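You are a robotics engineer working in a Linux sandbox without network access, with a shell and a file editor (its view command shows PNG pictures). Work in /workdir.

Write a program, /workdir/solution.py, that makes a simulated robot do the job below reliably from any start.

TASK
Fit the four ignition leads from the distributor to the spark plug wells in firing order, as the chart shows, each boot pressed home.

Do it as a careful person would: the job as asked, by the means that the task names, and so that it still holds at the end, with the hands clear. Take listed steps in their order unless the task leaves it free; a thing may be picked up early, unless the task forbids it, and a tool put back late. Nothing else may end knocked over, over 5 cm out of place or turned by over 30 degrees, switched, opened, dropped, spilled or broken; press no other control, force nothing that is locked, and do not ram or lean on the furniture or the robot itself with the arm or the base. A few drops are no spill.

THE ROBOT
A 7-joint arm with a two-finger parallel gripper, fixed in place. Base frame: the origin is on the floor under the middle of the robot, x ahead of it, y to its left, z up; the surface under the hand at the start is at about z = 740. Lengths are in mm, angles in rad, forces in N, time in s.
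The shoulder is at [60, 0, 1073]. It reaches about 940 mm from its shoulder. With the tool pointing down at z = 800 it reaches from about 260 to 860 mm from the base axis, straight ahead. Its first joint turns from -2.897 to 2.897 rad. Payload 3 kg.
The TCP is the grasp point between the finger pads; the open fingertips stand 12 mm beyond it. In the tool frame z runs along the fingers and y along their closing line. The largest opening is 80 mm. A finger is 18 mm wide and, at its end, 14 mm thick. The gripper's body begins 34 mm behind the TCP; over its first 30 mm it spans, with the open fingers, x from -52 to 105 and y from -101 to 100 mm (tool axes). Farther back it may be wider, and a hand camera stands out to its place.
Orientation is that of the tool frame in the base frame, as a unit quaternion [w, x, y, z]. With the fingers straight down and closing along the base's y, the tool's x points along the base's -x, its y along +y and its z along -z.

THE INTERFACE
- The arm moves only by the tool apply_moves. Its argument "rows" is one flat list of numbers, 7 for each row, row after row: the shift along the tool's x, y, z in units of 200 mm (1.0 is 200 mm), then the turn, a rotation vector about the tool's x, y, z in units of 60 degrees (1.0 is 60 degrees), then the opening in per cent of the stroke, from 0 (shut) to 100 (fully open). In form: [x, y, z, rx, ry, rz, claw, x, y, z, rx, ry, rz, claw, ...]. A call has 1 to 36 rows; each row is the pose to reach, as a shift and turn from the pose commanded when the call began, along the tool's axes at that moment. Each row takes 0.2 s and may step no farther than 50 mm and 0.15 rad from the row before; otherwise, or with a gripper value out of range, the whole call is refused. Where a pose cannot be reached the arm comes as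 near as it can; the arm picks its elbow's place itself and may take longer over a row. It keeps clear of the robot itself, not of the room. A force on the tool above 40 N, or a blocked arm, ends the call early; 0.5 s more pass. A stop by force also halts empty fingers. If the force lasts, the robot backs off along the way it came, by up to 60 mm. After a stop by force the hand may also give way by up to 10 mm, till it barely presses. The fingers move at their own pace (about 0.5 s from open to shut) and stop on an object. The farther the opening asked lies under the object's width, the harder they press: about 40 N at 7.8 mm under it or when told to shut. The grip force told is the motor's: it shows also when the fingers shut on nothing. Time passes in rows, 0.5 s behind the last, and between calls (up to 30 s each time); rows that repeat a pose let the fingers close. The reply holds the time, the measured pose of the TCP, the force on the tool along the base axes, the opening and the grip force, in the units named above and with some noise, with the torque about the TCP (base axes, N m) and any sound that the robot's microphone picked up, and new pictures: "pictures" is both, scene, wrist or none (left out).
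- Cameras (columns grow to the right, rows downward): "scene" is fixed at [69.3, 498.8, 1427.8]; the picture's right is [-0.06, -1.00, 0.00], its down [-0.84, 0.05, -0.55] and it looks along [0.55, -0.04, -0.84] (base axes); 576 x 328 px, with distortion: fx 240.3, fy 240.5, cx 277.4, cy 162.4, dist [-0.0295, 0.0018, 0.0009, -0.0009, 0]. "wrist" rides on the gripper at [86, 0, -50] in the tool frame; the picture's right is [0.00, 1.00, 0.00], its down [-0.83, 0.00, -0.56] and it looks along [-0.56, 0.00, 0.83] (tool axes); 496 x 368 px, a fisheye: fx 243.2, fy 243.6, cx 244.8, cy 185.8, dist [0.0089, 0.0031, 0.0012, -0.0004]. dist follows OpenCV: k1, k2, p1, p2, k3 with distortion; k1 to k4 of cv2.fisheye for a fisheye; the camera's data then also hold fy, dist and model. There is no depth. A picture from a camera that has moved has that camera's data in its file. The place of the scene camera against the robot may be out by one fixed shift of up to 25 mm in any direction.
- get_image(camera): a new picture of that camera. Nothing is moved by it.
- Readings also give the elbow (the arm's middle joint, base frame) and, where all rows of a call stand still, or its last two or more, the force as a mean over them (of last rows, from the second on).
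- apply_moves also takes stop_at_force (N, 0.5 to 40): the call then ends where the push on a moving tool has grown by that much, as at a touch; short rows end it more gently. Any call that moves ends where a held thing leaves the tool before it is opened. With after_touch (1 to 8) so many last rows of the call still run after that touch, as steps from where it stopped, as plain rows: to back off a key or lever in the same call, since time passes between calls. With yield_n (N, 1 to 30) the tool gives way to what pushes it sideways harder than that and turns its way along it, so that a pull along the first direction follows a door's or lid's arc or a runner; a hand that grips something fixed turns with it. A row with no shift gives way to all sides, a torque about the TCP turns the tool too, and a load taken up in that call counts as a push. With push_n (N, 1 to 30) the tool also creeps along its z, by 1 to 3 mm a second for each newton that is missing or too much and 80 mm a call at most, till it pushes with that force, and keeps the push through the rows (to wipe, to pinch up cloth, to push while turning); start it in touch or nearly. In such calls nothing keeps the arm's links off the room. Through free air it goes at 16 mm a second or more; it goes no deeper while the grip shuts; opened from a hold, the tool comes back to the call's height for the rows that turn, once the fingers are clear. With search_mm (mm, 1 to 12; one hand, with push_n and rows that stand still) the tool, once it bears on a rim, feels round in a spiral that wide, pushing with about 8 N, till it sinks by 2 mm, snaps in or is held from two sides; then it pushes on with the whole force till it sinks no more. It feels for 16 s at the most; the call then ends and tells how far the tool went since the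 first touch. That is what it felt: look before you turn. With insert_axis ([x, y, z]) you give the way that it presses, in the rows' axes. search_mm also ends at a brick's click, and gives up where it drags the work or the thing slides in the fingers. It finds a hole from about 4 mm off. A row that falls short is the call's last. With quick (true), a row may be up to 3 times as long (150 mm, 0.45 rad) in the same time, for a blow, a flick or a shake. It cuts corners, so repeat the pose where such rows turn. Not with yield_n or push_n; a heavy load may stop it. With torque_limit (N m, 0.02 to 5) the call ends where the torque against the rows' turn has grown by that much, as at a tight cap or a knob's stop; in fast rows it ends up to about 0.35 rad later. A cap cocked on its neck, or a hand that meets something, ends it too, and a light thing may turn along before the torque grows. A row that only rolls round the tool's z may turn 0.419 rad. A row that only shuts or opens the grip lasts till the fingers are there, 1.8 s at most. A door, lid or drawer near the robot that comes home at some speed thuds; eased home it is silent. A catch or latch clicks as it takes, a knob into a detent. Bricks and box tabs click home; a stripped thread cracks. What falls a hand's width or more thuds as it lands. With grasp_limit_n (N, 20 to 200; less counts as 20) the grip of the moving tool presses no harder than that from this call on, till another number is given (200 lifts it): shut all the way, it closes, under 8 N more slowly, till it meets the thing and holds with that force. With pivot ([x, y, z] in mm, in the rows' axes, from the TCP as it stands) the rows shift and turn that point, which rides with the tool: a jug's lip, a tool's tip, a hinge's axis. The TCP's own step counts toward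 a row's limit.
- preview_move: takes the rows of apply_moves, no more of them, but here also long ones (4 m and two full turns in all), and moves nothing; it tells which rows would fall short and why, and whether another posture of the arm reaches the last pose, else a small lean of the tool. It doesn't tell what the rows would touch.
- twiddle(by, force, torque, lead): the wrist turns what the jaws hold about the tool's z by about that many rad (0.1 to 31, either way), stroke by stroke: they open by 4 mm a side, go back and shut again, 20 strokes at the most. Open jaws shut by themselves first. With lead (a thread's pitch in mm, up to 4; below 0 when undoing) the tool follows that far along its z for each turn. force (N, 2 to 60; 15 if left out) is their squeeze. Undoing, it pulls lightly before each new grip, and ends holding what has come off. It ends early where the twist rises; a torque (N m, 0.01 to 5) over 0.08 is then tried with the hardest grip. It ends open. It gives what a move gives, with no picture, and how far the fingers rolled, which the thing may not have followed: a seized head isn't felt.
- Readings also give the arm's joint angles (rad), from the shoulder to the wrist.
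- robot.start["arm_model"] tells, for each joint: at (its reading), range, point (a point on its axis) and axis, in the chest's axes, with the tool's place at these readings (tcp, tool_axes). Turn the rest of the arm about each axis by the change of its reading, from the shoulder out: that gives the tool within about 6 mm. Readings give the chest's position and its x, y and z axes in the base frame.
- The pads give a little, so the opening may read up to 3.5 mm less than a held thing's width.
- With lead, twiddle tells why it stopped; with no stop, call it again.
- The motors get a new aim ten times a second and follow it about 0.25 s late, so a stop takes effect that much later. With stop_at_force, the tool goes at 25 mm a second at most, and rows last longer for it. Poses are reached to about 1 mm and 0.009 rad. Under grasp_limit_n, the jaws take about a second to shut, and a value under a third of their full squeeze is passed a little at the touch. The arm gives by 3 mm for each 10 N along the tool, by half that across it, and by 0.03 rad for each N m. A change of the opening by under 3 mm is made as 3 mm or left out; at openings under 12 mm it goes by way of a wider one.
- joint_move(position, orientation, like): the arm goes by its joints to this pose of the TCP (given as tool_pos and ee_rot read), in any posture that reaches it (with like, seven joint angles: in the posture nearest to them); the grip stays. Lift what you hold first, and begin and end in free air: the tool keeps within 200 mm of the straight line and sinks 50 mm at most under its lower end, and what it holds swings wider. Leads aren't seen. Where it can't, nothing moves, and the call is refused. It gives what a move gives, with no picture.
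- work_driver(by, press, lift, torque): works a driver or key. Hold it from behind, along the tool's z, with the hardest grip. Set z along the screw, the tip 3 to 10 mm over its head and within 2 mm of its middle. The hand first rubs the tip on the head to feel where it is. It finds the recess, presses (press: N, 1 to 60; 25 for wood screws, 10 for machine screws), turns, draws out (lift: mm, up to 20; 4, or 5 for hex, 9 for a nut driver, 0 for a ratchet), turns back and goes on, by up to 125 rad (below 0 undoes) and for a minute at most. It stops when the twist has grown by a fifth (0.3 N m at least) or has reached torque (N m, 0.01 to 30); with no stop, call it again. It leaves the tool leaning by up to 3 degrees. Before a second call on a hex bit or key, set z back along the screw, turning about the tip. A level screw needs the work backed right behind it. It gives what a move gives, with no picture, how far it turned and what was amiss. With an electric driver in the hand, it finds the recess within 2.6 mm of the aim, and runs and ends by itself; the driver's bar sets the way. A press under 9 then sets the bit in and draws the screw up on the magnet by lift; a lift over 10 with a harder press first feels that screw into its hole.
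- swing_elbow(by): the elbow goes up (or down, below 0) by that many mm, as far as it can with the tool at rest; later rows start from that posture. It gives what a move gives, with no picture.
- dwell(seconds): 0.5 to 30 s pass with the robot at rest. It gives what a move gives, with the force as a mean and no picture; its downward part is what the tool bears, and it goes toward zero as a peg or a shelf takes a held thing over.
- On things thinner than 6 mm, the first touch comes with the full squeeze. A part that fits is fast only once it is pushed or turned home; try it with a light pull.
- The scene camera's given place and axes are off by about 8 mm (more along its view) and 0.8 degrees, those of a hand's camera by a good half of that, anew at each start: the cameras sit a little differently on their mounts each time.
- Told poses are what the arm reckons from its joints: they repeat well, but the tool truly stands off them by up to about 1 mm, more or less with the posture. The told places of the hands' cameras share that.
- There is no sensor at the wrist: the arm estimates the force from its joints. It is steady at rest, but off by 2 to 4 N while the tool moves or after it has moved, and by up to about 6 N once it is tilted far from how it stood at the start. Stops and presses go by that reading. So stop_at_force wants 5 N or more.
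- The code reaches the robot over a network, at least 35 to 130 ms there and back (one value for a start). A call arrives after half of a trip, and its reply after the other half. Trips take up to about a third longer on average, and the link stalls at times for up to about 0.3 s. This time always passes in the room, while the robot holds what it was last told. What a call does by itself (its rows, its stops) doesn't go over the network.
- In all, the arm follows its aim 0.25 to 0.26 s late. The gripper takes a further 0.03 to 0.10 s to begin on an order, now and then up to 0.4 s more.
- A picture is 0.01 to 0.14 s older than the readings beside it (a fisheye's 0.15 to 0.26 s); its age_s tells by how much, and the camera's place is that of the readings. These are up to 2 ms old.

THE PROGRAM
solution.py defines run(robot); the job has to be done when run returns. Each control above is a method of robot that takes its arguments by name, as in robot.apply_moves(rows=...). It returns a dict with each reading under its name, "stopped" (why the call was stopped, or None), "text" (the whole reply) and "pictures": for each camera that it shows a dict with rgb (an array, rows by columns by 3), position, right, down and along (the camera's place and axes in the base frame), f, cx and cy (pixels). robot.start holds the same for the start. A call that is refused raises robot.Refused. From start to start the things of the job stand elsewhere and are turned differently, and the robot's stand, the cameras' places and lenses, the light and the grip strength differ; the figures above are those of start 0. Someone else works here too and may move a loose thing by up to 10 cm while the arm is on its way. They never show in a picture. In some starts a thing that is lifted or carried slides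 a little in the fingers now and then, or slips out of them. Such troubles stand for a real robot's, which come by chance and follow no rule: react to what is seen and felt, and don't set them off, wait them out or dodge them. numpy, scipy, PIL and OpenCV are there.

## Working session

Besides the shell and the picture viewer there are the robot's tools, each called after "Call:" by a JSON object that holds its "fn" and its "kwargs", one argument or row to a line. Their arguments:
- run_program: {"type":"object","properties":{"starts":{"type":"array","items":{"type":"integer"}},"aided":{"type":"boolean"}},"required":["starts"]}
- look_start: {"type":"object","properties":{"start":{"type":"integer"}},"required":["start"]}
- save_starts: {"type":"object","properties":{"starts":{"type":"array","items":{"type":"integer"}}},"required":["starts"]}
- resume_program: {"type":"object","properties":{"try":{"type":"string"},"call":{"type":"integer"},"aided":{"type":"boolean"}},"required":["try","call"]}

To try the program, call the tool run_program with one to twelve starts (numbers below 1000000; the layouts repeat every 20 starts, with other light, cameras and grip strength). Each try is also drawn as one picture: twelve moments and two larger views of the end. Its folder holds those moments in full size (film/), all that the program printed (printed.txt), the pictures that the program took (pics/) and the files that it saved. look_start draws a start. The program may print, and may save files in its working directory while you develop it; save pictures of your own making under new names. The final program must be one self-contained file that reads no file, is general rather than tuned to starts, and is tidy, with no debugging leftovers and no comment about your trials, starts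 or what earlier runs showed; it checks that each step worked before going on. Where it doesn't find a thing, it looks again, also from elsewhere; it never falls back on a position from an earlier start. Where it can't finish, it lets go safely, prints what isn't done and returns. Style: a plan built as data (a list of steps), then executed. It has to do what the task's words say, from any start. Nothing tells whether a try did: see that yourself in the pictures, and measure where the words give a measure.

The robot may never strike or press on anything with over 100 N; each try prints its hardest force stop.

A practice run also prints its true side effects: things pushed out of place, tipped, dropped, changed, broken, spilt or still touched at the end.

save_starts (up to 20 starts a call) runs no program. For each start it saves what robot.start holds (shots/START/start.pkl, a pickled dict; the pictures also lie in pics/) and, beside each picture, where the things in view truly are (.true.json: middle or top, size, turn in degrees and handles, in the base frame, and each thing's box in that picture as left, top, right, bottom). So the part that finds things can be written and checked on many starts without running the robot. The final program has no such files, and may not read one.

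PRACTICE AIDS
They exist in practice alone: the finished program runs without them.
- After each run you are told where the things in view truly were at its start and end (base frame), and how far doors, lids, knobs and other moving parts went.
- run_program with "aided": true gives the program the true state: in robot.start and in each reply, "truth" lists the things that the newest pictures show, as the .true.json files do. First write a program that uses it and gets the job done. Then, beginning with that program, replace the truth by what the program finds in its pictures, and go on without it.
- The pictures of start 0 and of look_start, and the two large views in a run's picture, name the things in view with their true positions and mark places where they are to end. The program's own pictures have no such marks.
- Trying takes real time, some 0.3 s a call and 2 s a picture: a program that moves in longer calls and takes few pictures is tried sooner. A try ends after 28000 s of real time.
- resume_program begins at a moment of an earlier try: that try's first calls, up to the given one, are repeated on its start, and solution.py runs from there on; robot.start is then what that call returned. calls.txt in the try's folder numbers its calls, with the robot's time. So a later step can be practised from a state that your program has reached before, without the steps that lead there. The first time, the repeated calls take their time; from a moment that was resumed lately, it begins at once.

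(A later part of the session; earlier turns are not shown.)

```bash
cd /workdir && cat src/g_plan.py src/g_touch.py
```

```text
# ---------------------------------------------------------------- planning moves

HIGH = 375.0  # a height of the TCP over the table that clears the chart and the fitted leads
GRIP_BACK = 19.0  # the fingers take a boot this far behind its shoulder
APPROACH = 60.0
WELL_ANGLES = (40, 45, -70, -80)  # between fingers and boot: holds that suit both the table and the wells
LIFT_ANGLES = (90, -90, 70, -70, 55, 110, -110, -125, -140)
STANDING_ANGLES = (30, 40, 50, 60, -30, -40, -50, -60, -75)


def stacked(paths):
    return np.array([[pose[0] for pose in path] for path in paths]), np.array([[pose[1] for pose in path] for path in paths])


def held_boot(kind, angle, offset):
    """A boot in the tool frame: at an angle to the fingers, its axis this far toward their tips."""
    axis = np.array([np.sin(angle), 0, np.cos(angle)])
    return Boot(kind, GRIP_BACK * axis - offset * hand_side(axis), axis)


def holds_at(kind, angles):
    return [held_boot(kind, angle * DEG, offset) for angle in angles for offset in ((4, 10) if kind is CABLE else (2, 7.3))]


def standing_holds(kind):
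    """The holds for a boot that stands, each with its price."""
    return {held: 10 * abs(np.arccos(held.axis[2]) - 45 * DEG) for held in holds_at(kind, STANDING_ANGLES)}


def hand_side(axis):
    """The direction, in the tool frame, from a held boot's axis to the hand."""
    return np.sign(axis[0]) * unit([axis[2], 0, -axis[0]])


def way_out(held):
    """The direction, in the tool frame, in which the open hand leaves a boot."""
    return unit(hand_side(held.axis) - UP)


def hang_of(held, side):
    """Where, in the tool frame, a lead's other boot hangs beside a plug boot that is held upright."""
    return 52 * side * np.sign(held.axis[0]) * np.array([0, 1, 0]) - 15 * hand_side(held.axis)


def poses_round(held, boot, step):
    """Tool poses all round a boot's axis in which it would sit in the hand as held does."""
    first, second = across(boot.axis)
    rolls = np.arange(0, 360, step)[:, None] * DEG
    closing = np.cos(rolls) * first + np.sin(rolls) * second
    outer = np.stack(np.broadcast_arrays(boot.axis, closing, np.cross(boot.axis, closing)), -1)
    axes = outer @ np.array([held.axis, [0, 1, 0], np.cross(held.axis, [0, 1, 0])])
    return boot.shoulder - axes @ held.shoulder, axes


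def aligned(axes, held, boot):
    """The tool pose, turned least from these axes, that puts the held boot where this boot is."""
    axes = turn(swing(axes @ held.axis, boot.axis)) @ axes
    return boot.shoulder - axes @ held.shoulder, axes


def swept(distance, places, axes, parts, way):
    """The clearance at these poses and at three more along a way from each."""
    return np.array([clearance(distance, places + share * way, axes, parts) for share in (0, 0.25, 0.6, 1)])


def at_height(place, height):
    return np.append(place[:2], height)


def shortfall(gap, wanted):
    return np.maximum(wanted - gap, 0)


@dataclass
class Option:
    """One way to hold a boot at one end of a move."""
    held: Boot
    pose: tuple
    cost: float

    @property
    def ready(self):
        """The pose from which the open hand comes in."""
        return self.pose[0] + APPROACH * self.pose[1] @ way_out(self.held), self.pose[1]

    @property
    def hover(self):
        """The pose with the boot's tip just over its seat."""
        return self.pose[0] + UP * (self.held.kind.tip_length + 8), self.pose[1]

    def is_like(self, other):
        return self.held is other.held and np.sum(self.pose[1] * other.pose[1]) > 2.95 and norm(self.pose[0] - other.pose[0]) < 40


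@dataclass
class Move:
    """A planned path of the hand with the hold that it has on a boot, and the posture to begin it in."""
    held: Boot
    path: list
    cost: float
    joints: np.ndarray = None
    landing: np.ndarray = None


class Planner:
    def __init__(self, arm, room):
        self.arm, self.room, self.kinematics = arm, room, arm.kinematics

    def within_reach(self, options, limit=500):
        """The cheapest options that the arm reaches, dearer where it has to strain."""
        options = sorted(options, key=lambda option: option.cost)[:limit]
        if not options:
            return []
        _, ease = self.kinematics.postures(*stacked([[option.pose] for option in options]), STANCES[:5])
        return [Option(option.held, option.pose, option.cost + 30 * shortfall(room, 0.3))
                for option, room in zip(options, ease) if room > 0.08]

    def grasps(self, lead, boot, holds):
        """The ways to take a boot in these holds, which are given with a price each."""
        room = self.room
        fingers, body = hand_balls(jaw_opening(boot.kind))
        hand = np.concatenate([fingers, body])
        boots, cables, own = room.boot_distance(but=boot), room.cable_distance(but=lead), ball_distance([lead.cable_balls()])
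        options = []
        for held, price in holds.items():
            places, axes = poses_round(held, boot, 7.5)
            way = APPROACH * axes @ way_out(held)
            body_gap, finger_gap = (swept(room.solid_distance, places, axes, part, way).min(0) for part in (body, fingers))
            free = (body_gap > 3) & (finger_gap > 0.8)
            places, axes, way = places[free], axes[free], way[free]
            cost = (price + norm(held.at(-GRIP_BACK)) / 2 + shortfall(body_gap[free], 8) + 5 * shortfall(finger_gap[free], 2.5)
                    + 6 * shortfall(swept(boots, places, axes, hand, way).min(0), 4)
                    + 1.5 * shortfall(swept(own, places, axes, hand, way), 3).sum(0)
                    + 0.3 * shortfall(swept(cables, places, axes, body, way), 5).sum(0)
                    + 3 * shortfall(clearance(cables, places, axes, np.concatenate([fingers, hand_balls(0)[0]])), 3))
            options += [Option(held, pose, total) for *pose, total in zip(places, axes, cost)]
        return self.within_reach(options)

    def seatings(self, seat, holds, lead=None, boot=None):
        """The ways to hold a boot, in these holds, as it goes down into its seat."""
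        room = self.room
        fingers, body = hand_balls(2 * seat.kind.radius + 6)
        hand = np.concatenate([fingers, body])
        boots, cables = room.boot_distance(but=boot), room.cable_distance(but=lead)
        options = []
        for held in holds:
            places, axes = poses_round(held, seat, 7.5)
            way = 40 * axes @ way_out(held)
            gap = clearance(room.solid_distance, places, axes, body)
            cost = (shortfall(gap, 15) + shortfall(clearance(room.solid_distance, places + way, axes, body), 5) / 4
                    + 8 * shortfall(clearance(boots, places, axes, hand), 4)
                    + 0.25 * shortfall(swept(cables, places, axes, hand, 110 * UP), 8).sum(0))
            options += [Option(held, pose, price) for *pose, price, free in zip(places, axes, cost, gap > 4) if free]
        return self.within_reach(options)

    def through(self, *poses):
        """A path through these poses with knots close together."""
        path = [poses[0]]
        for start, goal in zip(poses, poses[1:]):
            length = norm(goal[0] - start[0]) / 35 + norm(rotvec_of(start[1].T @ goal[1])) / 0.25
            path += self.kinematics.arc(start, goal, int(length) + 1)
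        return path

    def workable(self, moves):
        """Those moves that the arm can go through, each with its posture, the best first."""
        if not moves:
            return []
        longest = max(len(move.path) for move in moves)
        places, axes = stacked([move.path + move.path[-1:] * (longest - len(move.path)) for move in moves])
        for move, *path, posture, ease in zip(moves, places, axes, *self.kinematics.postures(places, axes)):
            free = clearance(self.room.solid_distance, *path, hand_balls(0)[1]).min() > 3
            move.joints = posture
            move.cost += 60 * shortfall(ease, 0.3) if ease > 0.08 and free else np.inf
        return sorted((move for move in moves if np.isfinite(move.cost)), key=lambda move: move.cost)

    def aloft(self, pose):
        """A pose high over this one, with the fingers down, and drawn toward the engine if it is far out."""
        place, axes = pose
        way = np.linspace(place, self.room.engine.world([0, -90, 0]), 30)
        near = np.append(norm((way - self.kinematics.shoulder)[:-1, :2]) < 660, True)
        return at_height(way[near.argmax()], self.room.table + HIGH), turn(swing(axes[:, 2], -UP)) @ axes

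    def pickups(self, lead, boot, holds):
        """Moves that lift a loose lead by a boot."""
        grasps = sorted(self.grasps(lead, boot, holds), key=lambda grasp: grasp.cost)[:16]
        return self.workable([Move(grasp.held, [grasp.ready] + self.through(grasp.pose, grasp.hover, self.aloft(grasp.pose)),
                                   grasp.cost) for grasp in grasps])

    def layings(self, held, start):
        """Moves that lay a lifted lead on a free part of the table, where it is easy to take."""
        room, shoulder, moves = self.room, self.kinematics.shoulder, []
        cases = lattice(span(-600, 600, 25), span(-250, 200, 25), span(-50, 50, 25) * DEG)
        spots = room.engine.world(cases * [1, 1, 0]) + (held.kind.radius + 1 - COVER_HEIGHT) * UP
        frames = np.column_stack([spots, azimuth_of(spots - shoulder) + cases[:, 2]])
        lead_area = placed(frames, lattice((-45, 0, 45), span(-30, 190, 44), [0]))
        hand_area = placed(frames, lattice((-105, 0, 105), span(-20, 140, 40), [45]))
        others = np.minimum(room.boot_distance()(lead_area), room.cable_distance()(lead_area))
        cost = (np.abs(norm((spots - shoulder)[:, :2]) - 500) / 8 + 8 * np.abs(cases[:, 2]) + norm((spots - start)[:, :2]) / 20
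                + shortfall(room.table_margin(lead_area).min(1), 45) + shortfall(others, 25).sum(1) / 8
                + shortfall(room.solid_distance(hand_area).min(1), 20)
                + shortfall(room.engine_distance(lead_area).min(1), 20) / 2)
        for index in np.argsort(cost)[:30]:
            places, axes = poses_round(held, Boot(held.kind, spots[index], -level(frames[index, 3])), 90)
            upper = (axes @ hand_side(held.axis))[:, 2].argmax()
            end = Option(held, (places[upper], axes[upper]), cost[index])
            moves.append(Move(held, self.through(self.aloft(end.pose), end.hover) + [end.pose], end.cost))
        return self.workable(moves)

    def standing_places(self, anchor, lead=None):
        """Places on the cover where a lead's free boot can stand beside its seated one, and the cost of each."""
        room = self.room
        local = lattice(span(-150, 150, 4), span(-36, 36, 4), [0])
        spots = room.engine.world(local)
        apart = norm((spots - anchor.shoulder)[:, :2])
        column = spots[:, None] + span(30, 180, 30)[:, None] * UP
        others = ball_distance([boot.balls() for other in room.leads if other is not lead for boot in other.boots.values()])
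        cost = (shortfall(apart, 46) + shortfall(56, apart) / 2 + 0.6 * shortfall(([158, 45] - np.abs(local[:, :2])).min(1), 26)
                + 0.7 * shortfall(others(spots + 20 * UP), 32) + 0.15 * shortfall(room.cable_distance(but=lead)(column), 20).sum(1)
                + 0.3 * shortfall(norm(local[:, None] - WELLS).min(1), 14) + 0.2 * np.abs(local[:, 1] + 4))
        return spots[cost < cost.min() + 25], cost[cost < cost.min() + 25]

    def landings(self, seat, holds, side):
        """Ways to seat a plug boot, each with a place for the other boot, which hangs to this side of it."""
        spots, costs = self.standing_places(seat)
        options = []
        for seating in self.seatings(seat, holds):
            twist = wrap(azimuth_of(spots - seat.shoulder) - azimuth_of(seating.pose[1] @ hang_of(seating.held, side)))
            cost = costs + 20 * shortfall(0.2, np.abs(twist))
            options.append((Option(seating.held, seating.pose, seating.cost + cost.min()), spots[cost.argmin()]))
        return sorted(options, key=lambda pair: pair[0].cost)

    def deliveries(self, seat, holds, side, start):
        """Moves that bring a lifted plug boot to its well and set the other boot down on the cover."""
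        engine, moves = self.room.engine, []
        gate = at_height(engine.world([np.clip(engine.local(start)[0], -230, 230), -30, 0]), start[2])
        for seating, spot in self.landings(seat, holds, side):
            held, (end, axes) = seating.held, seating.pose
            if sum(move.held is held for move in moves) < 12:
                over = spot - axes @ (held.tip + hang_of(held, side))
                bearings = azimuth_of(np.array([start, gate, end]) - self.kinematics.shoulder)
                first, second = turn(np.outer(bearings[:2] - bearings[2], UP)) @ axes
                path = self.through((start, turn(swing(first[:, 2], -UP)) @ first), (gate, second), (at_height(over, start[2]), axes),
                                    (at_height(over, seating.hover[0][2]), axes), seating.hover)
                moves.append(Move(held, path + [seating.pose], seating.cost, landing=spot))
        return self.workable(moves)

    def well_holds(self, seat, side):
        """The holds in which a plug boot can go into this well, each with its price."""
        moves = self.deliveries(seat, holds_at(PLUG, WELL_ANGLES), side, self.room.engine.world([0, -30, HIGH - COVER_HEIGHT]))
        return {move.held: move.cost - moves[0].cost + 8 * (move.held.axis[0] < 0) for move in reversed(moves)}

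    def liftings(self, lead, well_holds):
        """Moves that lift a loose lead, the best first: in a hold for the well or, at a price, in any other."""
        moves = self.pickups(lead, lead.boots[PLUG], well_holds) if PLUG in lead.boots else []
        for boot in [*lead.boots.values(), *lead.cable_pieces()]:
            price = {PLUG: 35, PIN: 50, CABLE: 80}[boot.kind]
            if all(move.cost > price + 10 for move in moves):
                moves += self.pickups(lead, boot, {held: price + 5 * abs(held.axis[2]) for held in holds_at(boot.kind, LIFT_ANGLES)})
        return sorted(moves, key=lambda move: move.cost)

    def tethered_paths(self, grasp, seating, anchor):
        """Ways of a boot to its seat, each with a price: round the other leads, or as high over them as its cable lets it."""
        (start, start_axes), (end, _) = grasp.pose, seating.pose
        top = 55 + max([end[2]] + [lead.line[:, 2].max() for lead in self.room.leads if anchor not in lead.boots.values()])
        middle, middle_axes = self.kinematics.arc(grasp.pose, seating.pose, 2)[0]

        def raised(place):
            rise = 235 * np.sqrt(max(1 - (norm((place - anchor.tail)[:2]) / 265) ** 2, 0.07))
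            return at_height(place, min(top, anchor.tail[2] + rise))

        for detour, upright in product((0, 70, -70), (0, 1)):
            via = middle + detour * unit(np.cross(end - start, UP)), middle_axes
            high = [(raised(place), turn(upright * swing(axes[:, 2], -UP)) @ axes) for place, axes in (grasp.pose, via, seating.pose)]
            way = self.through(grasp.pose, (start + 30 * UP, start_axes), *high, seating.hover)
            yield [grasp.ready, *way, seating.pose], abs(detour) / 25 + 2 * upright

    def winding(self, options, anchor):
        """For each option: the wrist's heading, and how far round from straight ahead the cable's fixed end lies."""
        places, axes = (array[:, 0] for array in stacked([[option.pose] for option in options]))
        bearing, _, _, heading = self.kinematics.polar(places, axes).T[:4]
        facing = bearing + heading + np.pi * (options[0].held.axis[0] < 0)
        return facing, wrap(azimuth_of(anchor.tail - places) - facing)

    def transfers(self, lead, boot, seat, anchor):
        """Moves that take a boot to its seat while the lead's other boot, the anchor, is seated."""
        holds = standing_holds(boot.kind)
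        grasps = self.grasps(lead, boot, holds)
        seatings = self.seatings(seat, {grasp.held: None for grasp in grasps}, lead, boot)
        note("   options", len(grasps), min([g.cost for g in grasps] + [999]), len(seatings), min([g.cost for g in seatings] + [999]))  # DEV
        pairs = []
        for held in holds:
            starts, ends = ([option for option in options if option.held is held] for options in (grasps, seatings))
            if not starts or not ends:
                continue
            cost = np.add.outer([option.cost for option in starts], [option.cost for option in ends])
            (facing, aside), (end_facing, end_aside) = self.winding(starts, anchor), self.winding(ends, anchor)
            sweep = wrap((end_facing + end_aside)[None] - (facing + aside)[:, None])
            spin = end_facing[None] - facing[:, None]
            cost += 25 * (shortfall(1.3, np.abs(aside))[:, None] + shortfall(1.3, np.abs(aside[:, None] + sweep - spin)))
            cost += 2 * np.abs(spin - 2 * sweep)
            pairs += [(cost[i, j], starts[i], ends[j]) for i, j in np.argwhere(cost < cost.min() + 60)]
        chosen = []
        for cost, grasp, end in sorted(pairs, key=lambda pair: pair[0]):
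            if len(chosen) < 60 and not any(grasp.is_like(other[1]) and end.is_like(other[2]) for other in chosen):
                chosen.append((cost, grasp, end))
        boots, cables = self.room.boot_distance(but=boot), self.room.cable_distance(but=lead)
        moves = []
        for cost, grasp, end in chosen:
            parts = np.concatenate([*hand_balls(2 * boot.kind.radius), grasp.held.balls()])
            ways = []
            for path, price in self.tethered_paths(grasp, end, anchor):
                places, axes = (array[0] for array in stacked([path[2:-1]]))
                price += sum(weight * shortfall(clearance(distance, places, axes, parts), 3).sum()
                             for distance, weight in ((boots, 3), (cables, 0.2)))
                ways.append(Move(grasp.held, path, cost + price))
            moves += sorted(ways, key=lambda move: move.cost)[:2]
        return self.workable(moves)

    def pressings(self, lead, boot, seat):
        """Moves that take a boot that stands in its seat's mouth and press it down."""
        grasps = sorted(self.grasps(lead, boot, standing_holds(boot.kind)), key=lambda grasp: grasp.cost)[:60]
        return self.workable([Move(grasp.held, [grasp.ready, grasp.pose, aligned(grasp.pose[1], grasp.held, seat)], grasp.cost)
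                              for grasp in grasps])

    def route_gap(self, route):
        """The least gap between anything and the hand, its load or the forearm, on straight ways between postures."""
        joints = np.concatenate([np.linspace(a, b, 4 + int(np.abs(b - a).max() / 0.04)) for a, b in zip(route, route[1:])])
        places, axes, points, _ = self.kinematics.forward(joints)
        distance = self.room.any_distance()
        hand = np.concatenate(hand_balls(self.arm.opening))
        to_column = norm((carried(places, axes, hand) - self.kinematics.shoulder)[..., :2]) - hand[:, 3] - 110
        over_load = places[:, 2].min() - self.room.table - HIGH + 50 if self.arm.holding else np.inf
        return min(clearance(distance, places, axes, hand).min(), to_column.min(), over_load,
                   distance(np.linspace(points[:, 3], points[:, 5], 5)).min() - 75)

    def routes(self, goal):
        """Ways through free air to a posture, as lists of postures, the best first."""
        kinematics, start = self.kinematics, self.arm.joints
        ends = np.array([start, goal])
        places, axes, _, _ = kinematics.forward(ends)
        bearing, reach, _, heading = kinematics.polar(places, axes).T[:4]
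        above = kinematics.shoulder * [1, 1, 0] + np.clip(reach, 400, 660)[:, None] * level(bearing)
        above[:, 2] = np.maximum(places[:, 2], self.room.table + HIGH)
        raised = kinematics.solve(above, axes, ends)[0]
        plain = kinematics.postures(above[:, None] + 30 * UP, lean(bearing + np.clip(heading, -1.6, 3.1), 0)[:, None], STANCES[:1])[0]
        routes = [[goal], [raised[1], goal], [raised[0], goal], [*raised, goal], [raised[0], *plain, raised[1], goal]]
        way = stacked([kinematics.arc(*zip(above, axes), 4)[:-1]])
        between, error = kinematics.solve(way[0][0], way[1][0], np.linspace(*raised, 5)[1:-1])
        if kinematics.ease(between, error).min() > 0.05:
            routes.append([raised[0], *between, raised[1], goal])
        wanted = min(30, self.route_gap([start, start]) - 2, self.route_gap([goal, goal]) - 2)
        return sorted(routes, key=lambda route: shortfall(self.route_gap([start] + route), wanted) + 0.1 * len(route))

    def viewpoints(self, target, eye, axes=None):
        """Poses, each with its posture, that show a target from as near to this eye point as may be."""
        bearing = azimuth_of(eye - self.kinematics.shoulder)
        angles = lattice(span(-100, 180, 20) * DEG, span(-50, 30, 10) * DEG) if axes is None else np.zeros((1, 2))
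        axes = lean(bearing + angles[:, 0], angles[:, 1:]) if axes is None else axes[None]
        shifts = lattice((0, -50, -100, -160, -230, 60, 130), (0, 40, 90, 150, -50)) @ np.array([level(bearing), UP])
        eyes, axes = np.repeat(eye + shifts, len(axes), 0), np.tile(axes, (len(shifts), 1, 1))
        places = eyes - axes @ CAMERA_PLACE
        askew = np.arccos(np.clip(np.sum(unit(target - eyes) * (axes @ CAMERA_SIGHT), 1), -1, 1))
        cost = np.add.outer(norm(shifts) / 100, np.abs(angles + [0, 0.3]) @ [0.2, 0.2]).ravel() + 3 * askew ** 2
        cost += shortfall(clearance(self.room.any_distance(), places, axes, np.concatenate(hand_balls(80))), 25)
        cost += shortfall(norm((places - 150 * axes[..., 2] - self.kinematics.shoulder)[:, :2]), 290) / 20
        for batch in np.array_split(np.argsort(cost), 1 + len(cost) // 60):
            joints, ease = self.kinematics.postures(places[batch, None], axes[batch, None], STANCES[:3])
            for index, posture in zip(batch[ease > 0.15], joints[ease > 0.15]):
                if cost[index] < 8:
                    yield (places[index], axes[index]), posture


def jaw_opening(kind):
    return 2 * kind.radius + 13



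# ---------------------------------------------------------------- feeling for a seat's mouth

PLAY = 0.7  # between a tip and the wall of its hole
ROUNDING = 3.0  # the radius of a tip's edge
DAB_DEPTH = 9.0


def bell(x):
    """A bell curve with long tails."""
    return (1 + x * x / 3) ** -2


def sinking(kind, offsets, slopes):
    """How far the middle of a tip sinks under a hole's rim, so far off its middle and leaning so along x."""
    hole, flat = kind.tip_radius + PLAY, kind.tip_radius - ROUNDING
    rim = hole * level(span(0, 345, 15) * DEG)[:, :2] - offsets[:, None]
    beyond = norm(rim) - kind.tip_radius
    edge = ROUNDING - np.sqrt(ROUNDING ** 2 - np.clip(beyond + ROUNDING, 0, ROUNDING) ** 2)
    wall = np.maximum(beyond, 0) / np.maximum(slopes[:, None] * unit(rim)[..., 0], 0.02)
    on_face = np.hypot(offsets[:, 0] + flat * np.sign(slopes), offsets[:, 1]) > hole
    on_rim = (edge + wall - rim[..., 0] * slopes[:, None]).min(1)
    return np.where(on_face, -flat * np.abs(slopes), np.minimum(on_rim, DAB_DEPTH))


class Hunch:
    """The odds of how a boot truly sits in the hand: its tip ahead, aside and along, and its lean."""

    def __init__(self, held, seat):
        self.held, self.seat = held, seat
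        self.directions = np.array([-hand_side(held.axis), [0, 1, 0]])
        self.ticks = span(-18, 18, 0.3), span(-3.6, 3.6, 0.3), span(-21, 21, 3) * DEG, span(-6, 6, 0.25)
        ahead, aside, leaning, along = np.meshgrid(*self.ticks, indexing="ij", sparse=True)
        lever = GRIP_BACK + held.kind.tip_length
        self.odds = ((bell(leaning / 0.03) + 0.05 * bell(leaning / 0.15)) * bell((ahead + lever * leaning) / 1.5)
                     * bell(aside / 0.6) * bell((along + lever * leaning ** 2 / 2) / 1.5))

    def best(self):
        """The boot in the tool frame as it most likely sits."""
        odds = ndimage.gaussian_filter(self.odds, (1.5, 1.5, 0, 0))
        row, column = np.unravel_index(odds.sum((2, 3)).argmax(), odds.shape[:2])
        leaning = np.average(self.ticks[2], weights=odds[row, column].sum(1))
        along = np.average(self.ticks[3], weights=odds[row, column].sum(0))
        tip = self.held.tip + np.array([self.ticks[0][row], self.ticks[1][column]]) @ self.directions + along * self.held.axis
        axis = unit(self.held.axis - np.tan(leaning) * self.directions[0])
        return Boot(self.held.kind, tip - self.held.kind.tip_length * axis, axis)

    def learn(self, pose):
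        """Take in that the tip met something with the hand in this pose."""
        boot, directions = self.held.out_of(pose), self.directions @ pose[1].T
        flat = unit(directions * [1, 1, 0])
        cases = lattice(*self.ticks[:3])
        tips = boot.tip + cases[:, :2] @ directions - self.seat.shoulder
        sunk = sinking(boot.kind, tips @ flat.T, np.tan(cases[:, 2] - np.arcsin(boot.axis @ flat[0])))[:, None]
        spread = 0.2 + 0.15 * np.maximum(sunk, 0)
        self.odds *= (bell((tips[:, 2:] - self.ticks[3] + sunk) / spread) / spread + 0.002).reshape(self.odds.shape)
        self.odds /= self.odds.sum()
```

```bash
cd /workdir && cat src/h1_hand.py src/h2_scout.py
```

```text
# ---------------------------------------------------------------- handling

PRESS_FORCE = 28.0
ARM_GIVE = 0.2  # mm for each newton


class Hand:
    """Carries out planned moves, and feels boots into their seats."""

    def __init__(self, arm, room):
        self.arm, self.room, self.planner = arm, room, Planner(arm, room)
        self.held = held_boot(PLUG, np.pi / 2, 0)  # the boot last taken, in the tool frame
        self.random = np.random.default_rng(0)
        self.repeating = False
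        self.engaged = False  # whether the fingers are round a boot

    def variation(self, count):
        """Random numbers by which a repeated attempt differs from the first."""
        return self.random.normal(size=count) * self.repeating

    def reach(self, pose, joints):
        """Go through free air to a pose, in this posture."""
        arm = self.arm
        for skip in range(4):
            route = [arm.joints] + self.planner.routes(joints)[skip]
            stops = np.concatenate([arm.kinematics.stops(start, goal) for start, goal in zip(route, route[1:])])
            poses = list(zip(*arm.kinematics.forward(stops)[:2]))[:-1] + [pose]
            with suppress(arm.robot.Refused):
                for stop, posture in zip(poses, stops):
                    arm.swing_to(stop, posture)
                return
            note("   refused", posture)  # DEV
        raise Trouble("the arm found no way")

    def begin(self, moves):
        """Go to the start of the best of these moves that the arm can go through, and give that move."""
        costs = np.array([move.cost for move in moves]) + 4 * self.variation(len(moves))
        for index in np.argsort(costs)[:6]:
            note_plan(self, moves[index])  # DEV
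            self.reach(moves[index].path[0], moves[index].joints)
            if self.arm.can_follow(moves[index].path):
                return moves[index]
        raise Trouble("the arm has no way to do it")

    def take(self, moves, loose=False):
        """Begin one of these moves and close the fingers on its boot; gives that move."""
        arm = self.arm
        arm.set_jaws(jaw_opening(PLUG))
        move = self.begin(moves)
        grasp = move.path[1]
        boot = move.held.out_of(grasp)
        if loose and boot.kind is not CABLE:
            match = Sight([arm.photo()], self.room.engine).boot_match(boot.kind, boot.row[None])[0]
            note("   ready", match)  # DEV
            if match < 0.3:
                raise Trouble(f"the {boot.kind.name} is no longer where it was")
        arm.opening, self.engaged = jaw_opening(boot.kind), True
        arm.follow([grasp], step=4, stop_at_force=12)
        arm.photo()  # DEV
        if norm(arm.pose[0] - grasp[0]) > 5:
            raise Trouble("something is in the fingers' way")
        arm.set_jaws(0)
        if not boot.kind.radius - 1 < arm.width < 2 * boot.kind.radius + 1.5:
            arm.set_jaws(jaw_opening(boot.kind))
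            raise Trouble(f"the fingers did not close on the {boot.kind.name} alone")
        self.held = boot.into(arm.pose)
        self.held.shoulder[1], self.held.axis = 0, unit(self.held.axis * [1, 0, 1])
        return move

    def carry(self, path):
        self.arm.travel(path, step=20, swivel=0.1, rest=2)
        if not self.arm.holding:
            raise Trouble("the lead slipped out of the fingers")

    def find_mouth(self, seat):
        """Dab the boot's tip where the seat's mouth most likely is, and learn from each touch, till it sinks in."""
        arm, hunch, axes = self.arm, Hunch(self.held, seat), self.arm.pose[1]
        arm.photo(); note_truth("held", self.held.out_of(arm.pose))  # DEV
        for _ in range(22):
            home, axes = aligned(axes, self.held, seat)
            rim = home + seat.kind.tip_length * UP
            rise = max(seat.shoulder[2] + 3.5 - self.held.out_of(arm.pose).tip[2], 0)
            free = arm.follow([(arm.pose[0] + rise * UP, arm.pose[1]), (rim + 3.5 * UP, axes), (rim - DAB_DEPTH * UP, axes)],
                              step=2, swivel=0.04, stop_at_force=10)
            note("  try", (hunch.held.out_of(arm.pose).tip - seat.shoulder) @ np.array([np.cross(axes[:, 1], UP), axes[:, 1], UP]).T)  # DEV
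            if not arm.holding:
                raise Trouble("the lead slipped out of the fingers")
            if not free:
                hunch.learn(arm.pose)
            if free or self.held.out_of(arm.pose).tip[2] < seat.shoulder[2] - 6:
                return
            self.held = hunch.best()
        raise Trouble("the boot found no way in")

    def press(self, seat, axes, wobble):
        """Press the held boot down, rocking it by this angle so that it doesn't jam; gives the height left."""
        arm = self.arm
        home, axes = aligned(axes, self.held, seat)
        pivot, phases = seat.at(0.3 * seat.kind.tip_length), np.arange(34)[:, None] * 60 * DEG
        rocks = turn(wobble * (np.sin(phases) * axes[:, 1] + np.cos(phases) * np.cross(axes[:, 1], UP) / 2))
        rises = np.linspace(arm.pose[0][2] - home[2] - 2, -10, len(rocks))[:, None]
        places = pivot + np.einsum("nij,nj->ni", rocks, home + np.maximum(rises, 0) * UP - pivot)
        free = clearance(self.room.solid_distance, places, rocks @ axes, hand_balls(0)[1]) > 1.5
        places += np.minimum(rises, 0) * UP - 2 * axes[2, 2] * axes[:, 2] * [1, 1, 0]  # the arm gives most along the tool
        if free.any():
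            arm.follow(list(zip(places[free], rocks[free] @ axes)), step=10, stop_at_force=PRESS_FORCE)
        note("  press", self.held.out_of(arm.pose).shoulder - seat.shoulder, arm.snaps, arm.force)  # DEV
        return arm.pose[0][2] - home[2]

    def press_home(self, seat, hold):
        """Press an entered boot till it snaps; True if it does. One that jams is let loose to right itself."""
        arm, snaps, axes = self.arm, self.arm.snaps, self.arm.pose[1]
        for count, wobble in enumerate((1.5, 3, 2, 4.5, 3)):
            left = self.press(seat, axes, wobble * DEG)
            if arm.force[2] > 8:
                arm.follow([(arm.pose[0] + ARM_GIVE * arm.force, arm.pose[1])])
            if arm.snaps == snaps and (count or left < -2):
                arm.set_jaws(2 * seat.kind.radius + 5)
                self.held, standing = hold, seat.raised(np.clip(left, 5, seat.kind.tip_length))
                arm.follow([aligned(axes, hold, standing)], step=3, swivel=0.05, stop_at_force=10)
                arm.set_jaws(0)
            if arm.snaps > snaps or not arm.holding:
                break
        return arm.snaps > snaps

    def let_go(self):
        """Open the fingers and draw them off the boot."""
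        arm = self.arm
        arm.set_jaws(max(arm.opening, 2 * self.held.kind.radius + 8))
        place, axes = arm.pose
        hand = np.concatenate(hand_balls(arm.opening))
        inward = unit(arm.kinematics.shoulder - place)
        ways = unit([axes @ way_out(self.held), -axes[:, 2], UP - axes[:, 2], inward - axes[:, 2], UP, UP + inward])
        self.engaged = False
        for length, way in product((75, 40), ways):
            end = place + length * way
            if clearance(self.room.solid_distance, end[None], axes[None], hand)[0] > 5 and arm.can_follow([(end, axes)]):
                return arm.travel([(end, axes)], step=15, rest=1)

    def lay_down(self):
        """Lift the held lead clear and lay it on a free part of the table."""
        arm, planner = self.arm, self.planner
        place, axes = arm.pose
        self.carry(planner.through(arm.pose, (at_height(place, max(place[2], self.room.table + 200)), axes), planner.aloft(arm.pose)))
        move = self.begin(planner.layings(self.held, place))
        self.carry(move.path[:-1])
        arm.follow(move.path[-1:], step=4, stop_at_force=8)
        self.let_go()

    def put_back(self, move):
        """Take the held boot back along a move to where it was picked up."""
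        place, axes = self.arm.pose
        passed = 2 + np.argmin([norm(pose[0] - place) for pose in move.path[2:-1]])
        self.carry([(place + 15 * UP, axes)] + move.path[passed:1:-1])
        self.arm.follow([move.path[1]], step=4, stop_at_force=8)


# ---------------------------------------------------------------- looking

# Each sight is a target and the place to see it from, in the engine frame.
TABLE_SIGHTS = (((-380, 30, -60), (-380, -90, 220)), ((-330, 30, -60), (-170, -40, 230)), ((0, -20, 0), (0, -130, 330)),
                ((330, 30, -60), (170, -40, 230)), ((380, 30, -60), (380, -90, 220)))
ENGINE_SIGHTS = (((20, 40, 70), (190, -110, 250)), ((0, 50, 70), (0, -130, 330)),
                 ((-20, 40, 70), (-190, -110, 250)), ((0, 70, 70), (0, 70, 380)))
MEASURING_SIGHTS = ((-70, -10, 220), (-90, 20, 230), (0, -40, 190), (60, 0, 210), (90, 20, 230), (130, -25, 200))  # heading, tilt, range
HOME_WITHIN = 4.0


class Scout:
    """Takes the wrist camera round and keeps what is known of the room up to date."""

    def __init__(self, hand):
        self.hand, self.arm, self.room, self.planner = hand, hand.arm, hand.room, hand.planner
        self.engine_views = []

    def look(self, target, eye, axes=None):
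        """A view of a target from near this eye point, in a list; none if there is no such place."""
        for pose, joints in self.planner.viewpoints(target, eye + 25 * self.hand.variation(3), axes):
            self.hand.reach(pose, joints)
            if self.arm.opening < 80:
                self.arm.set_jaws(80)
            return [self.arm.photo()]
        return []

    def look_round(self, sights):
        sights = self.room.engine.world(sights)
        backward = norm(sights[-1, 1] - self.arm.pose[0]) < norm(sights[0, 1] - self.arm.pose[0])
        return [view for sight in sights[::-1 if backward else 1] for view in self.look(*sight)]

    def look_closely(self, target, spread=1.1):
        toward = azimuth_of(self.arm.kinematics.shoulder - target)
        return [view for side in (-spread, spread) for view in self.look(target, target + 130 * level(toward + side) + 150 * UP)]

    def engine_guesses(self):
        """Places where the engine may stand: in both cameras' pictures, then as the hand's camera goes round."""
        arm, kinematics = self.arm, self.arm.kinematics
        yield from sorted((spot_engine(arm.photo(camera)) for camera in ("wrist", "scene")), key=lambda found: -found[1])
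        for bearing in span(-90, 90, 45) * DEG + 0.2 * self.hand.variation(1):
            place = at_height(kinematics.shoulder + 420 * level(bearing), TABLE_Z + HIGH + 30)
            arm.travel(self.planner.through(arm.pose, (place, lean(bearing, -0.2))))
            yield spot_engine(arm.photo())

    def find_engine(self):
        for guess, score in self.engine_guesses():
            if score > 0.3:
                self.room.place(guess)
                for view in self.look_round([((0, 40, 0), (0, -20, 350))]):
                    engine, score = spot_engine(view)
                    note("engine", score)  # DEV
                    if score > 0.65:
                        return self.room.place(engine)
        raise Trouble("the engine is not in sight")

    def measure_engine(self):
        room, views = self.room, []
        target = room.engine.world([0, 40, 10])
        for heading, tilt, distance in MEASURING_SIGHTS:
            axes = lean(room.engine.azimuth + heading * DEG, tilt * DEG)
            views += self.look(target, target - distance * axes @ CAMERA_SIGHT, axes)
        views += self.look_round([((0, 140, 0), (0, -30, 300))])
        self.arm.mount, engine, room.sockets = calibrate(views, room.engine)
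        room.place(engine, spot_chart(views, engine))
        self.engine_views = views

    def read_wiring(self):
        room, chart = self.room, self.room.chart
        views = self.engine_views
        views += self.look(chart.world([0, 30, 60]), chart.world([0, -230, 270]), lean(chart.azimuth, 15 * DEG))
        wells, towers = room.sockets[:4], room.sockets[4:]
        first = collared_tower(views, towers)
        for number, cylinder in enumerate(read_chart(views, chart)):
            room.seats[number, PLUG] = Boot(PLUG, wells[cylinder - 1], -UP)
            room.seats[number, PIN] = Boot(PIN, towers[(first + number) % 4], -UP)

    def sight_of_free_boots(self, views, seated):
        return Sight([view.without([boot.corners() for boot in seated]) for view in views], self.room.engine)

    def places_on_engine(self):
        places = self.room.engine.world(lattice(span(-300, 300, 6), span(-180, 240, 6), span(-62, 82, 6)))
        return places[self.room.engine_distance(places) > 4]

    def survey_table(self):
        """Find the loose leads: on the table or, if one is missing there, on the engine. Gives the views."""
        room = self.room
        seated = [seat for key, seat in room.seats.items() if room.is_home(*key)]
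        views = self.look_round(TABLE_SIGHTS)
        room.map_table(Sight(views, room.engine))
        places = room.engine.world(lattice(span(-680, 680, 5), span(-330, 330, 5), [-60]))
        places = places[room.engine_distance(places) > 0]
        room.loose = self.sight_of_free_boots(views, seated).leads_among(places)
        if len(room.leads) < 4:
            views += self.look_round(ENGINE_SIGHTS)
            room.loose = self.sight_of_free_boots(views, seated).leads_among(np.concatenate([places, self.places_on_engine()]))
        note("  loose", ["".join(kind.name[0] for kind in lead.boots) + str(lead.side) for lead in room.loose]); note_state(self, "loose")  # DEV
        if not room.loose:
            raise Trouble("no loose lead is in sight")
        return views

    def study(self, lead, target, views):
        """Look closely at a place on a loose lead, and bring the lead's shape up to date."""
        sight = Sight(views + self.look_closely(target), self.room.engine)
        for kind, boot in lead.boots.items():
            boot, score = sight.search(kind, boot.row[None])[0]
            if score < 0.4:
                raise Trouble("the lead is no longer where it was")
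            lead.boots[kind] = sight.laid_flat(sight.refine(boot))
            if kind is PLUG: note_truth("study", lead.boots[kind])  # DEV
        lead.line = sight.trace(*lead.boots.values())

    def landing_miss(self, landing):
        """How far the boot that hangs beside the held one is off the place over its landing; nothing if it doesn't show."""
        held = self.hand.held
        sight = Sight([self.arm.photo()], self.room.engine)
        pin = sight.hanging_boot(held.out_of(self.arm.pose)) if held.axis[0] > 0 else None  # else it shows end on
        note_hang(self.arm); note("  landing", self.room.engine.local(landing)[:2], pin and self.room.engine.local(pin.tip)[:2].round())  # DEV
        return at_height(pin.tip - landing, 0) if pin else np.zeros(3)

    def watch_leads(self):
        """Look over the engine: see how deep each boot sits in its seat, and find those that are in none."""
        room = self.room
        views = self.look_round(ENGINE_SIGHTS)
        for number, lead in room.fitted.items():
            views += [view for kind, boot in lead.boots.items() if not room.is_home(number, kind)
                      for view in self.look_closely(boot.tail)]
        sight = Sight(views, room.engine)
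        entered = {number: [boot for kind in (PLUG, PIN) for boot in self.in_seat(sight, number, kind)] for number in room.fitted}
        for number, boots in entered.items():
            lead = room.fitted[number]
            if len(boots) == 1:
                boots = boots + self.free_end(views, sum(entered.values(), []), lead, boots[0])
            if boots:
                lead.boots, lead.line = {boot.kind: boot for boot in boots}, sight.trace(*boots)
            else:
                room.loose.append(room.fitted.pop(number))
        note_state(self, "watch")  # DEV

    def in_seat(self, sight, number, kind):
        """A boot that was put into its seat, in a list, as it shows now; none if it isn't there.

        It counts as home if it doesn't stand out and either has snapped or was pressed in several grasps.
        """
        room, lead, seat = self.room, self.room.fitted[number], self.room.seats[number, kind]
        if room.is_entered(number, kind):
            firm = room.is_home(number, kind) or lead.grasps[kind] > 2
            for rise in (sight.standout(seat, room.boot_distance(but=lead.boots[kind])), 0):
                if sight.shows(seat.raised(rise)):
                    return [seat if firm and rise < HOME_WITHIN else seat.raised(max(rise, HOME_WITHIN))]
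        return []

    def free_end(self, views, seated, lead, anchor):
        """The boot at the other end of the cable from this seated one, in a list; none if it doesn't show clearly."""
        room, kind = self.room, other_kind(anchor.kind)
        known = ball_distance([boot.balls() for other in room.loose for boot in other.boots.values()])
        places = self.places_on_engine()
        places = places[known(places) > 0]
        watched = lead.boots.get(kind, anchor).tail
        for reach in (130, CABLE_LENGTH, CABLE_LENGTH):
            sight, whole = self.sight_of_free_boots(views, seated), Sight(views, room.engine)
            found = [Lead({anchor.kind: anchor, kind: boot}, whole.trace(anchor, boot))
                     for boot in sight.boots_among(places[norm(places - anchor.tail) < reach], [kind])]
            best = max(found, key=whole.support, default=None)
            boot = best.boots[kind] if best and whole.support(best) > LEAST_SUPPORT else None
            note("  free", [round(whole.support(one), 2) for one in found], *([room.engine.local(boot.tip).round(), sight.is_clear(boot)] if boot else []))  # DEV
            if boot and sight.is_clear(boot) and norm(boot.tail - watched) < 60:
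                note_truth("free", boot)  # DEV
                return [boot]
            watched = boot.tail if boot else whole.trace(anchor)[-1]
            views += self.look_closely(watched, self.hand.random.uniform(0.5, 2))
        return []
```

```bash
cd /workdir && cat src/f_arm.py src/e_room.py
```

```text
# ---------------------------------------------------------------- the arm

STANCES = np.array([(0, 0)] + [(side * swivel, -side * roll) for swivel, roll in (
    (1.2, 0.8), (1.15, 2.3), (0.6, 0.4), (0.3, 1.8), (1.7, 1.0), (2.1, 1.2)) for side in (1, -1)])  # joints 3 and 5


class Kinematics:
    """The arm's joints, for sorting out many poses at once."""

    def __init__(self, start):
        model, chest = start["arm_model"], np.array(start["chest position"])
        self.home = np.array(model["at"])
        self.low, self.high = np.array(model["range"]).T
        self.points, self.axes = np.array(model["point"]) + chest, unit(model["axis"])
        self.tcp, self.tool_axes = np.array(model["tcp"]) + chest, np.array(model["tool_axes"]).T
        self.shoulder = self.points[0]
        self.mast = np.array([-157, 150 * np.sign(start["pictures"]["scene"]["position"][1])])

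    def forward(self, joints):
        rotation, shift = np.tile(np.eye(3), (len(joints), 1, 1)), np.zeros((len(joints), 3))
        points, axes = [], []
        for point, axis, angle in zip(self.points, self.axes, (joints - self.home).T[..., None, None]):
            points.append(rotation @ point + shift)
            axes.append(rotation @ axis)
            skew = np.cross(np.eye(3), axis)
            rotation = rotation @ (np.eye(3) + np.sin(angle) * skew + (1 - np.cos(angle)) * (skew @ skew))
            shift = points[-1] - rotation @ point
        return rotation @ self.tcp + shift, rotation @ self.tool_axes, np.stack(points, 1), np.stack(axes, 1)

    def solve(self, places, axes, joints, rounds=30):
        """The joint angles for these poses that lie nearest to the given ones, and what error is left."""
        for _ in range(rounds):
            tcp, tool_axes, points, hinges = self.forward(joints)
            twist = np.cross(tool_axes, axes, axis=-2).sum(2) / 2
            cosine = (np.sum(tool_axes * axes, (1, 2)) - 1) / 2
            error = np.hstack([(places - tcp) / 300, unit(twist) * np.arctan2(norm(twist), cosine)[:, None]])
            lever = np.concatenate([np.cross(hinges, tcp[:, None] - points) / 300, hinges], 2)
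            step = lever @ np.linalg.solve(lever.transpose(0, 2, 1) @ lever + 1e-3 * np.eye(6), error[..., None])
            joints = np.clip(joints + step[..., 0] / np.maximum(1, np.abs(step).max(1) / 0.4), self.low, self.high)
        return joints, norm(error)

    def ease(self, joints, error):
        """How far postures are from the joints' ends, a straight wrist or arm, a low elbow and the camera's mast."""
        to_ends = np.minimum(joints - self.low, self.high - joints).min(1)
        elbow = self.forward(joints)[2][:, 3]
        room = np.min([to_ends, np.abs(joints[:, 5]), joints[:, 3] - 0.55, (elbow[:, 2] - self.shoulder[2] + 40) / 250,
                       (norm(elbow[:, :2] - self.mast) - 110) / 200], 0)
        return np.where(error < 0.01, np.minimum(room, 0.5), -1)

    def trail(self, places, axes, joints):
        """The least ease on each path (a row of poses) when it is begun in these postures."""
        ease = 1
        for knot in range(places.shape[1]):
            joints, error = self.solve(places[:, knot], axes[:, knot], joints, rounds=3)
            ease = np.minimum(ease, self.ease(joints, error))
        return ease

    def postures(self, places, axes, stances=STANCES):
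        """For each path, the best posture to begin it in and its least ease on the way."""
        count = len(stances)
        swivel, roll = np.tile(stances, (len(places), 1)).T
        places, axes = np.repeat(places, count, 0), np.repeat(axes, count, 0)
        seeds = np.tile([0, 0, 0, 2.1, 0, 0.9, 0], (len(places), 1))
        seeds[:, 0], seeds[:, 1] = azimuth_of(places[:, 0] - self.shoulder) - swivel, 0.2 + 0.5 * np.abs(swivel)
        seeds[:, 2], seeds[:, 4] = swivel, roll
        left = self.forward(seeds)[1].transpose(0, 2, 1) @ axes[:, 0]
        middle = (self.low[6] + self.high[6]) / 2
        seeds[:, 6] = middle + wrap(np.arctan2(left[:, 1, 0] - left[:, 0, 1], left[:, 0, 0] + left[:, 1, 1]) - middle)
        first, _ = self.solve(places[:, 0], axes[:, 0], np.clip(seeds, self.low, self.high))
        ease = self.trail(places, axes, first)
        best = (np.minimum(ease, 0.35) - 0.04 * np.abs(swivel) - 0.02 * np.abs(roll)).reshape(-1, count).argmax(1)
        best += np.arange(0, len(ease), count)
        return first[best], ease[best]

    def stops(self, start, goal):
        """Postures on the straight way between two, so close that the tool neither dips nor bulges much between them."""
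        places = self.forward(np.linspace(start, goal, 13))[0]
        dip, bulge = places[[0, -1], 2].min() - places[:, 2].min(), norm(places - np.linspace(places[0], places[-1], 13)).max()
        if dip < 25 and bulge < 120 and np.abs((goal - start) * [1, 1, 1, 1, 0.7, 1, 0.35]).max() < 1.2:
            return [goal]
        return self.stops(start, (start + goal) / 2) + self.stops((start + goal) / 2, goal)

    def polar(self, places, axes):
        """Poses as bearing, reach and height round the shoulder, heading off the bearing, and tilt."""
        offset = places - self.shoulder
        bearing = azimuth_of(offset)
        heading = azimuth_of(-(turn(swing(axes[..., 2], -UP)) @ axes)[..., 0])
        tilt = rotvec_of(lean(heading, 0).transpose(0, 2, 1) @ axes)
        return np.column_stack([bearing, norm(offset[:, :2]), places[:, 2],
                                wrap(heading - bearing - np.pi / 4) + np.pi / 4, tilt])

    def arc(self, start, goal, count):
        """Poses from start to goal that go round the shoulder and keep the wrist within its turn."""
        ends = self.polar(np.array([start[0], goal[0]]), np.array([start[1], goal[1]]))
        way = np.linspace(*ends, count + 1)[1:]
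        places = self.shoulder * [1, 1, 0] + way[:, 1:2] * level(way[:, 0]) + way[:, 2:3] * UP
        return list(zip(places, lean(way[:, 0] + way[:, 3], 0) @ turn(way[:, 4:])))


class Arm:
    """The robot's controls. A pose is a pair: the TCP's place and the tool's axes as columns."""

    def __init__(self, robot):
        self.robot, self.reading = robot, robot.start
        self.kinematics = Kinematics(robot.start)
        self.opening = 80.0
        self.mount = np.zeros(7)
        self.snaps = 0  # how many were heard so far

    @property
    def pose(self):
        w, x, y, z = self.reading["ee_rot"]
        return np.array(self.reading["tool_pos"], float), Rotation.from_quat([x, y, z, w]).as_matrix()

    @property
    def force(self):
        return np.array(self.reading.get("mean force", self.reading["contact_force"]), float)

    @property
    def joints(self):
        return np.array(self.reading["joint angles"], float)

    @property
    def width(self):
        return self.reading["gripper_width"]

    @property
    def holding(self):
        return self.opening == 0 and self.width > 2

    def offsets(self, path):
        """The shifts and turns, along the tool's axes, from the present pose to those of a path."""
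        place, axes = self.pose
        offsets = [np.zeros(6)]
        for goal, goal_axes in path:
            short = rotvec_of(axes.T @ goal_axes)
            rotvec = min((short, short - 2 * np.pi * unit(short)), key=lambda r: norm(r - offsets[-1][3:]))
            offsets.append(np.concatenate([(goal - place) @ axes, rotvec]))
        return np.array(offsets)

    def rows(self, offsets):
        scaled = np.column_stack([offsets / np.repeat([200, np.pi / 3], 3), np.full(len(offsets), self.opening / 0.8)])
        return scaled.ravel().tolist()

    def can_follow(self, path):
        offsets = self.offsets(path)[1:]
        offsets = offsets[np.unique(np.linspace(0, len(offsets) - 1, 36).round().astype(int))]
        try:
            reply = self.robot.preview_move(rows=self.rows(offsets))
        except self.robot.Refused as refusal:
            note("preview refused", refusal)  # DEV
            return False
        if "would fall short" in reply: note("preview", reply["text"][:200])  # DEV
        return "would fall short" not in reply

    def follow(self, path, step=40.0, swivel=0.13, rest=0, **options):
        """Go through these poses by at most step and swivel in a row; False if a touch ended it."""
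        while True:
            knots, rows, owners = self.offsets(path), [], []
            for index, (start, goal) in enumerate(zip(knots, knots[1:])):
                change = goal - start
                count = int(np.ceil(max(norm(change[:3]) / step, norm(change[3:]) / swivel, 1)))
                rows += list(np.linspace(start, goal, count + 1)[1:])
                owners += [index] * count
            room = 36 - rest
            rows = rows[:room]
            self.reading = self.robot.apply_moves(rows=self.rows(np.array(rows + rows[-1:] * rest)), **options)
            self.snaps += "snap" in self.reading["text"]
            note_move(self, path)  # DEV
            if self.reading["stopped"]:
                return False
            if len(owners) <= room:
                return True
            path = path[owners[room]:]

    def travel(self, path, **options):
        """Follow a path through free air to its end."""
        if not self.follow(path, **options):
            raise Trouble(f"the arm was stopped: {self.reading['stopped']}")
        if norm(self.pose[0] - path[-1][0]) > 25:
            raise Trouble("the arm fell short")

    def swing_to(self, pose, joints):
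        """Go by the joints to a pose, in this posture."""
        x, y, z, w = Rotation.from_matrix(pose[1]).as_quat().tolist()
        self.reading = self.robot.joint_move(position=pose[0].tolist(), orientation=[w, x, y, z], like=joints.tolist())
        note_move(self, [pose])  # DEV
        if self.reading["stopped"]:
            raise Trouble(f"the arm was stopped: {self.reading['stopped']}")

    def set_jaws(self, opening):
        self.opening = opening
        self.follow([self.pose], rest=2)

    def photo(self, camera="wrist"):
        reply = self.robot.get_image(camera=camera)
        picture = reply["pictures"][camera]
        note_picture(self, camera, picture, reply)  # DEV
        if camera == "scene":
            return View(picture)
        return View(picture, self.pose, hand_outline(self.pose, self.width)).remount(self.mount)


# ---------------------------------------------------------------- room for the hand

CAMERA_PLACE = np.array([86.0, 0.0, -50.0])
CAMERA_SIGHT = unit([-0.56, 0.0, 0.83])


def balls(radius, *ticks):
    centres = lattice(*ticks)
    return np.column_stack([centres, np.full(len(centres), float(radius))])


def hand_balls(opening):
    """Balls (x, y, z, radius in the tool frame) that fill the fingers, and those that fill the rest."""
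    sides = np.array([-1, 1])
    gap = opening / 2
    fingers = [balls(4, (-5.5, 5.5), np.outer(sides, [gap + 4, gap + 10]).ravel(), (-3, 8.5)),
               balls(8, (-3, 3), sides * (gap + 12), [-14]),
               balls(10, [0], sides * (gap + 17), [-27])]
    body = [balls(12, (-10, 10), span(-92, 92, 23), [-45]),
            balls(27, [0], span(-78, 78, 26), (-62, -90)),
            balls(10, (-30, -44), (-10, 10), (-58, -82)),
            balls(25, [98], [0], [-67]),
            balls(16, [68], [0], [-84]), balls(16, [44], [0], [-96]),
            balls(48, [0], [0], (-135, -170)), balls(72, [0], [0], (-215, -260))]
    return np.concatenate(fingers), np.concatenate(body)


def post_distance(points, top, radius):
    """The distance to an upright cylinder that ends at this top."""
    side, above = norm(points[..., :2] - top[:2]) - radius, points[..., 2] - top[2]
    return np.hypot(np.maximum(side, 0), np.maximum(above, 0)) + np.minimum(np.maximum(side, above), 0)


class Room:
    """What the hand must not strike: table, engine and chart, and what it should not brush: the leads."""

    def __init__(self):
        self.engine = self.sockets = self.chart = self.chart_half_width = self.off_table = None
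        self.seats = {}  # (a lead's number in the firing order, kind) -> the boot as it sits when home
        self.fitted = {}  # number -> the lead, once one of its boots is in its seat
        self.loose = []

    def place(self, engine, chart=None):
        """Note where the engine stands; until the chart is found, all the room behind the engine counts as taken."""
        self.engine = engine
        self.chart = chart or Frame(engine.world([0, 165, -COVER_HEIGHT]), engine.azimuth)
        self.chart_half_width = 212.0 if chart else 330.0

    @property
    def leads(self):
        return [*self.fitted.values(), *self.loose]

    def is_home(self, number, kind):
        return number in self.fitted and self.fitted[number].boots.get(kind) is self.seats[number, kind]

    def is_entered(self, number, kind):
        boot, mouth = self.fitted[number].boots.get(kind), self.seats[number, kind].shoulder
        return boot is not None and norm((boot.tip - mouth)[:2]) < 3 and boot.tip[2] < mouth[2] - 1.5

    def burial(self, lead):
        """How much a loose lead lies under others; below 0 for one that lies on the engine."""
        under = sum(lead.lies_under(other) for other in self.loose if other is not lead)
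        return 60 * under - max(lead.line[:, 2].max() - self.table - 15, 0)

    @property
    def table(self):
        return self.engine.origin[2] - COVER_HEIGHT

    def map_table(self, sight):
        """Note the places round the engine where the green table top does not show."""
        ticks = span(-720, 720, 16), span(-400, 400, 16)
        places = self.engine.world(lattice(*ticks, [-COVER_HEIGHT]))
        top = (sight.vote("green", places, 0.05) > 0.4) | (self.engine_distance(places) < 40)
        top = ndimage.binary_closing(top.reshape(len(ticks[0]), -1), iterations=3)
        self.off_table = places[~ndimage.binary_fill_holes(top).ravel()]

    def table_margin(self, points):
        return cKDTree(self.off_table[:, :2]).query(points[..., :2])[0]

    def engine_distance(self, points):
        local = self.engine.local(points)
        return np.min([box_distance(local, (-159, -46, -80), (159, 46, 0)),
                       box_distance(local, (-164, -54, -80), (164, 51, -22)),
                       box_distance(local, (-186, -73, -80), (186, 172, -58)),
                       box_distance(local, (-52, 98, -80), (0, 138, -12)),
                       post_distance(local, np.array([0, 118, 10]), 42),
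                       post_distance(np.abs(local - [0, 118, -80]), np.array([20, 20, 107]), 11)], 0)

    def chart_distance(self, points):
        u, v, z = np.moveaxis(self.chart.local(points), -1, 0)
        face = z * np.sin(CHART_LEAN) - v * np.cos(CHART_LEAN)
        return np.max([face, np.abs(u) - self.chart_half_width, z - 270, v - 210], 0) - 6

    def solid_distance(self, points):
        return np.min([points[..., 2] - self.table, self.engine_distance(points), self.chart_distance(points)], 0)

    def boot_distance(self, but=None):
        """Tells the distance to the boots and to the roots of their cables, which yield only a few mm."""
        boots = [boot for lead in self.leads for boot in lead.boots.values() if boot is not but]
        roots = [np.column_stack([boot.at(span(-60, -40, 5)), np.full(5, -4)]) for boot in boots]
        return ball_distance([boot.balls() for boot in boots] + roots)

    def cable_distance(self, but=None):
        return ball_distance([lead.cable_balls() for lead in self.leads if lead is not but])

    def any_distance(self):
        parts = self.solid_distance, self.boot_distance(), self.cable_distance()
        return lambda points: np.min([distance(points) for distance in parts], 0)


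def ball_distance(groups):
    """A function that gives the distance from points to the nearest of these balls, up to about 120 mm."""
    spheres = np.concatenate(groups + [np.zeros((1, 4))])
    tree, radii = cKDTree(spheres[:, :3]), np.append(spheres[:, 3], 0)

    def distance(points):
        gaps, nearest = tree.query(points, distance_upper_bound=120)
        return np.minimum(gaps, 120) - radii[nearest]

    return distance


def carried(places, axes, points):
    """Tool-frame points at each of many poses."""
    return places[:, None] + points[:, :3] @ axes.transpose(0, 2, 1)


def clearance(distance, places, axes, parts):
    """The least gap between these balls and what the distance function describes, at each pose."""
    return (distance(carried(places, axes, parts)) - parts[:, 3]).min(1)
```

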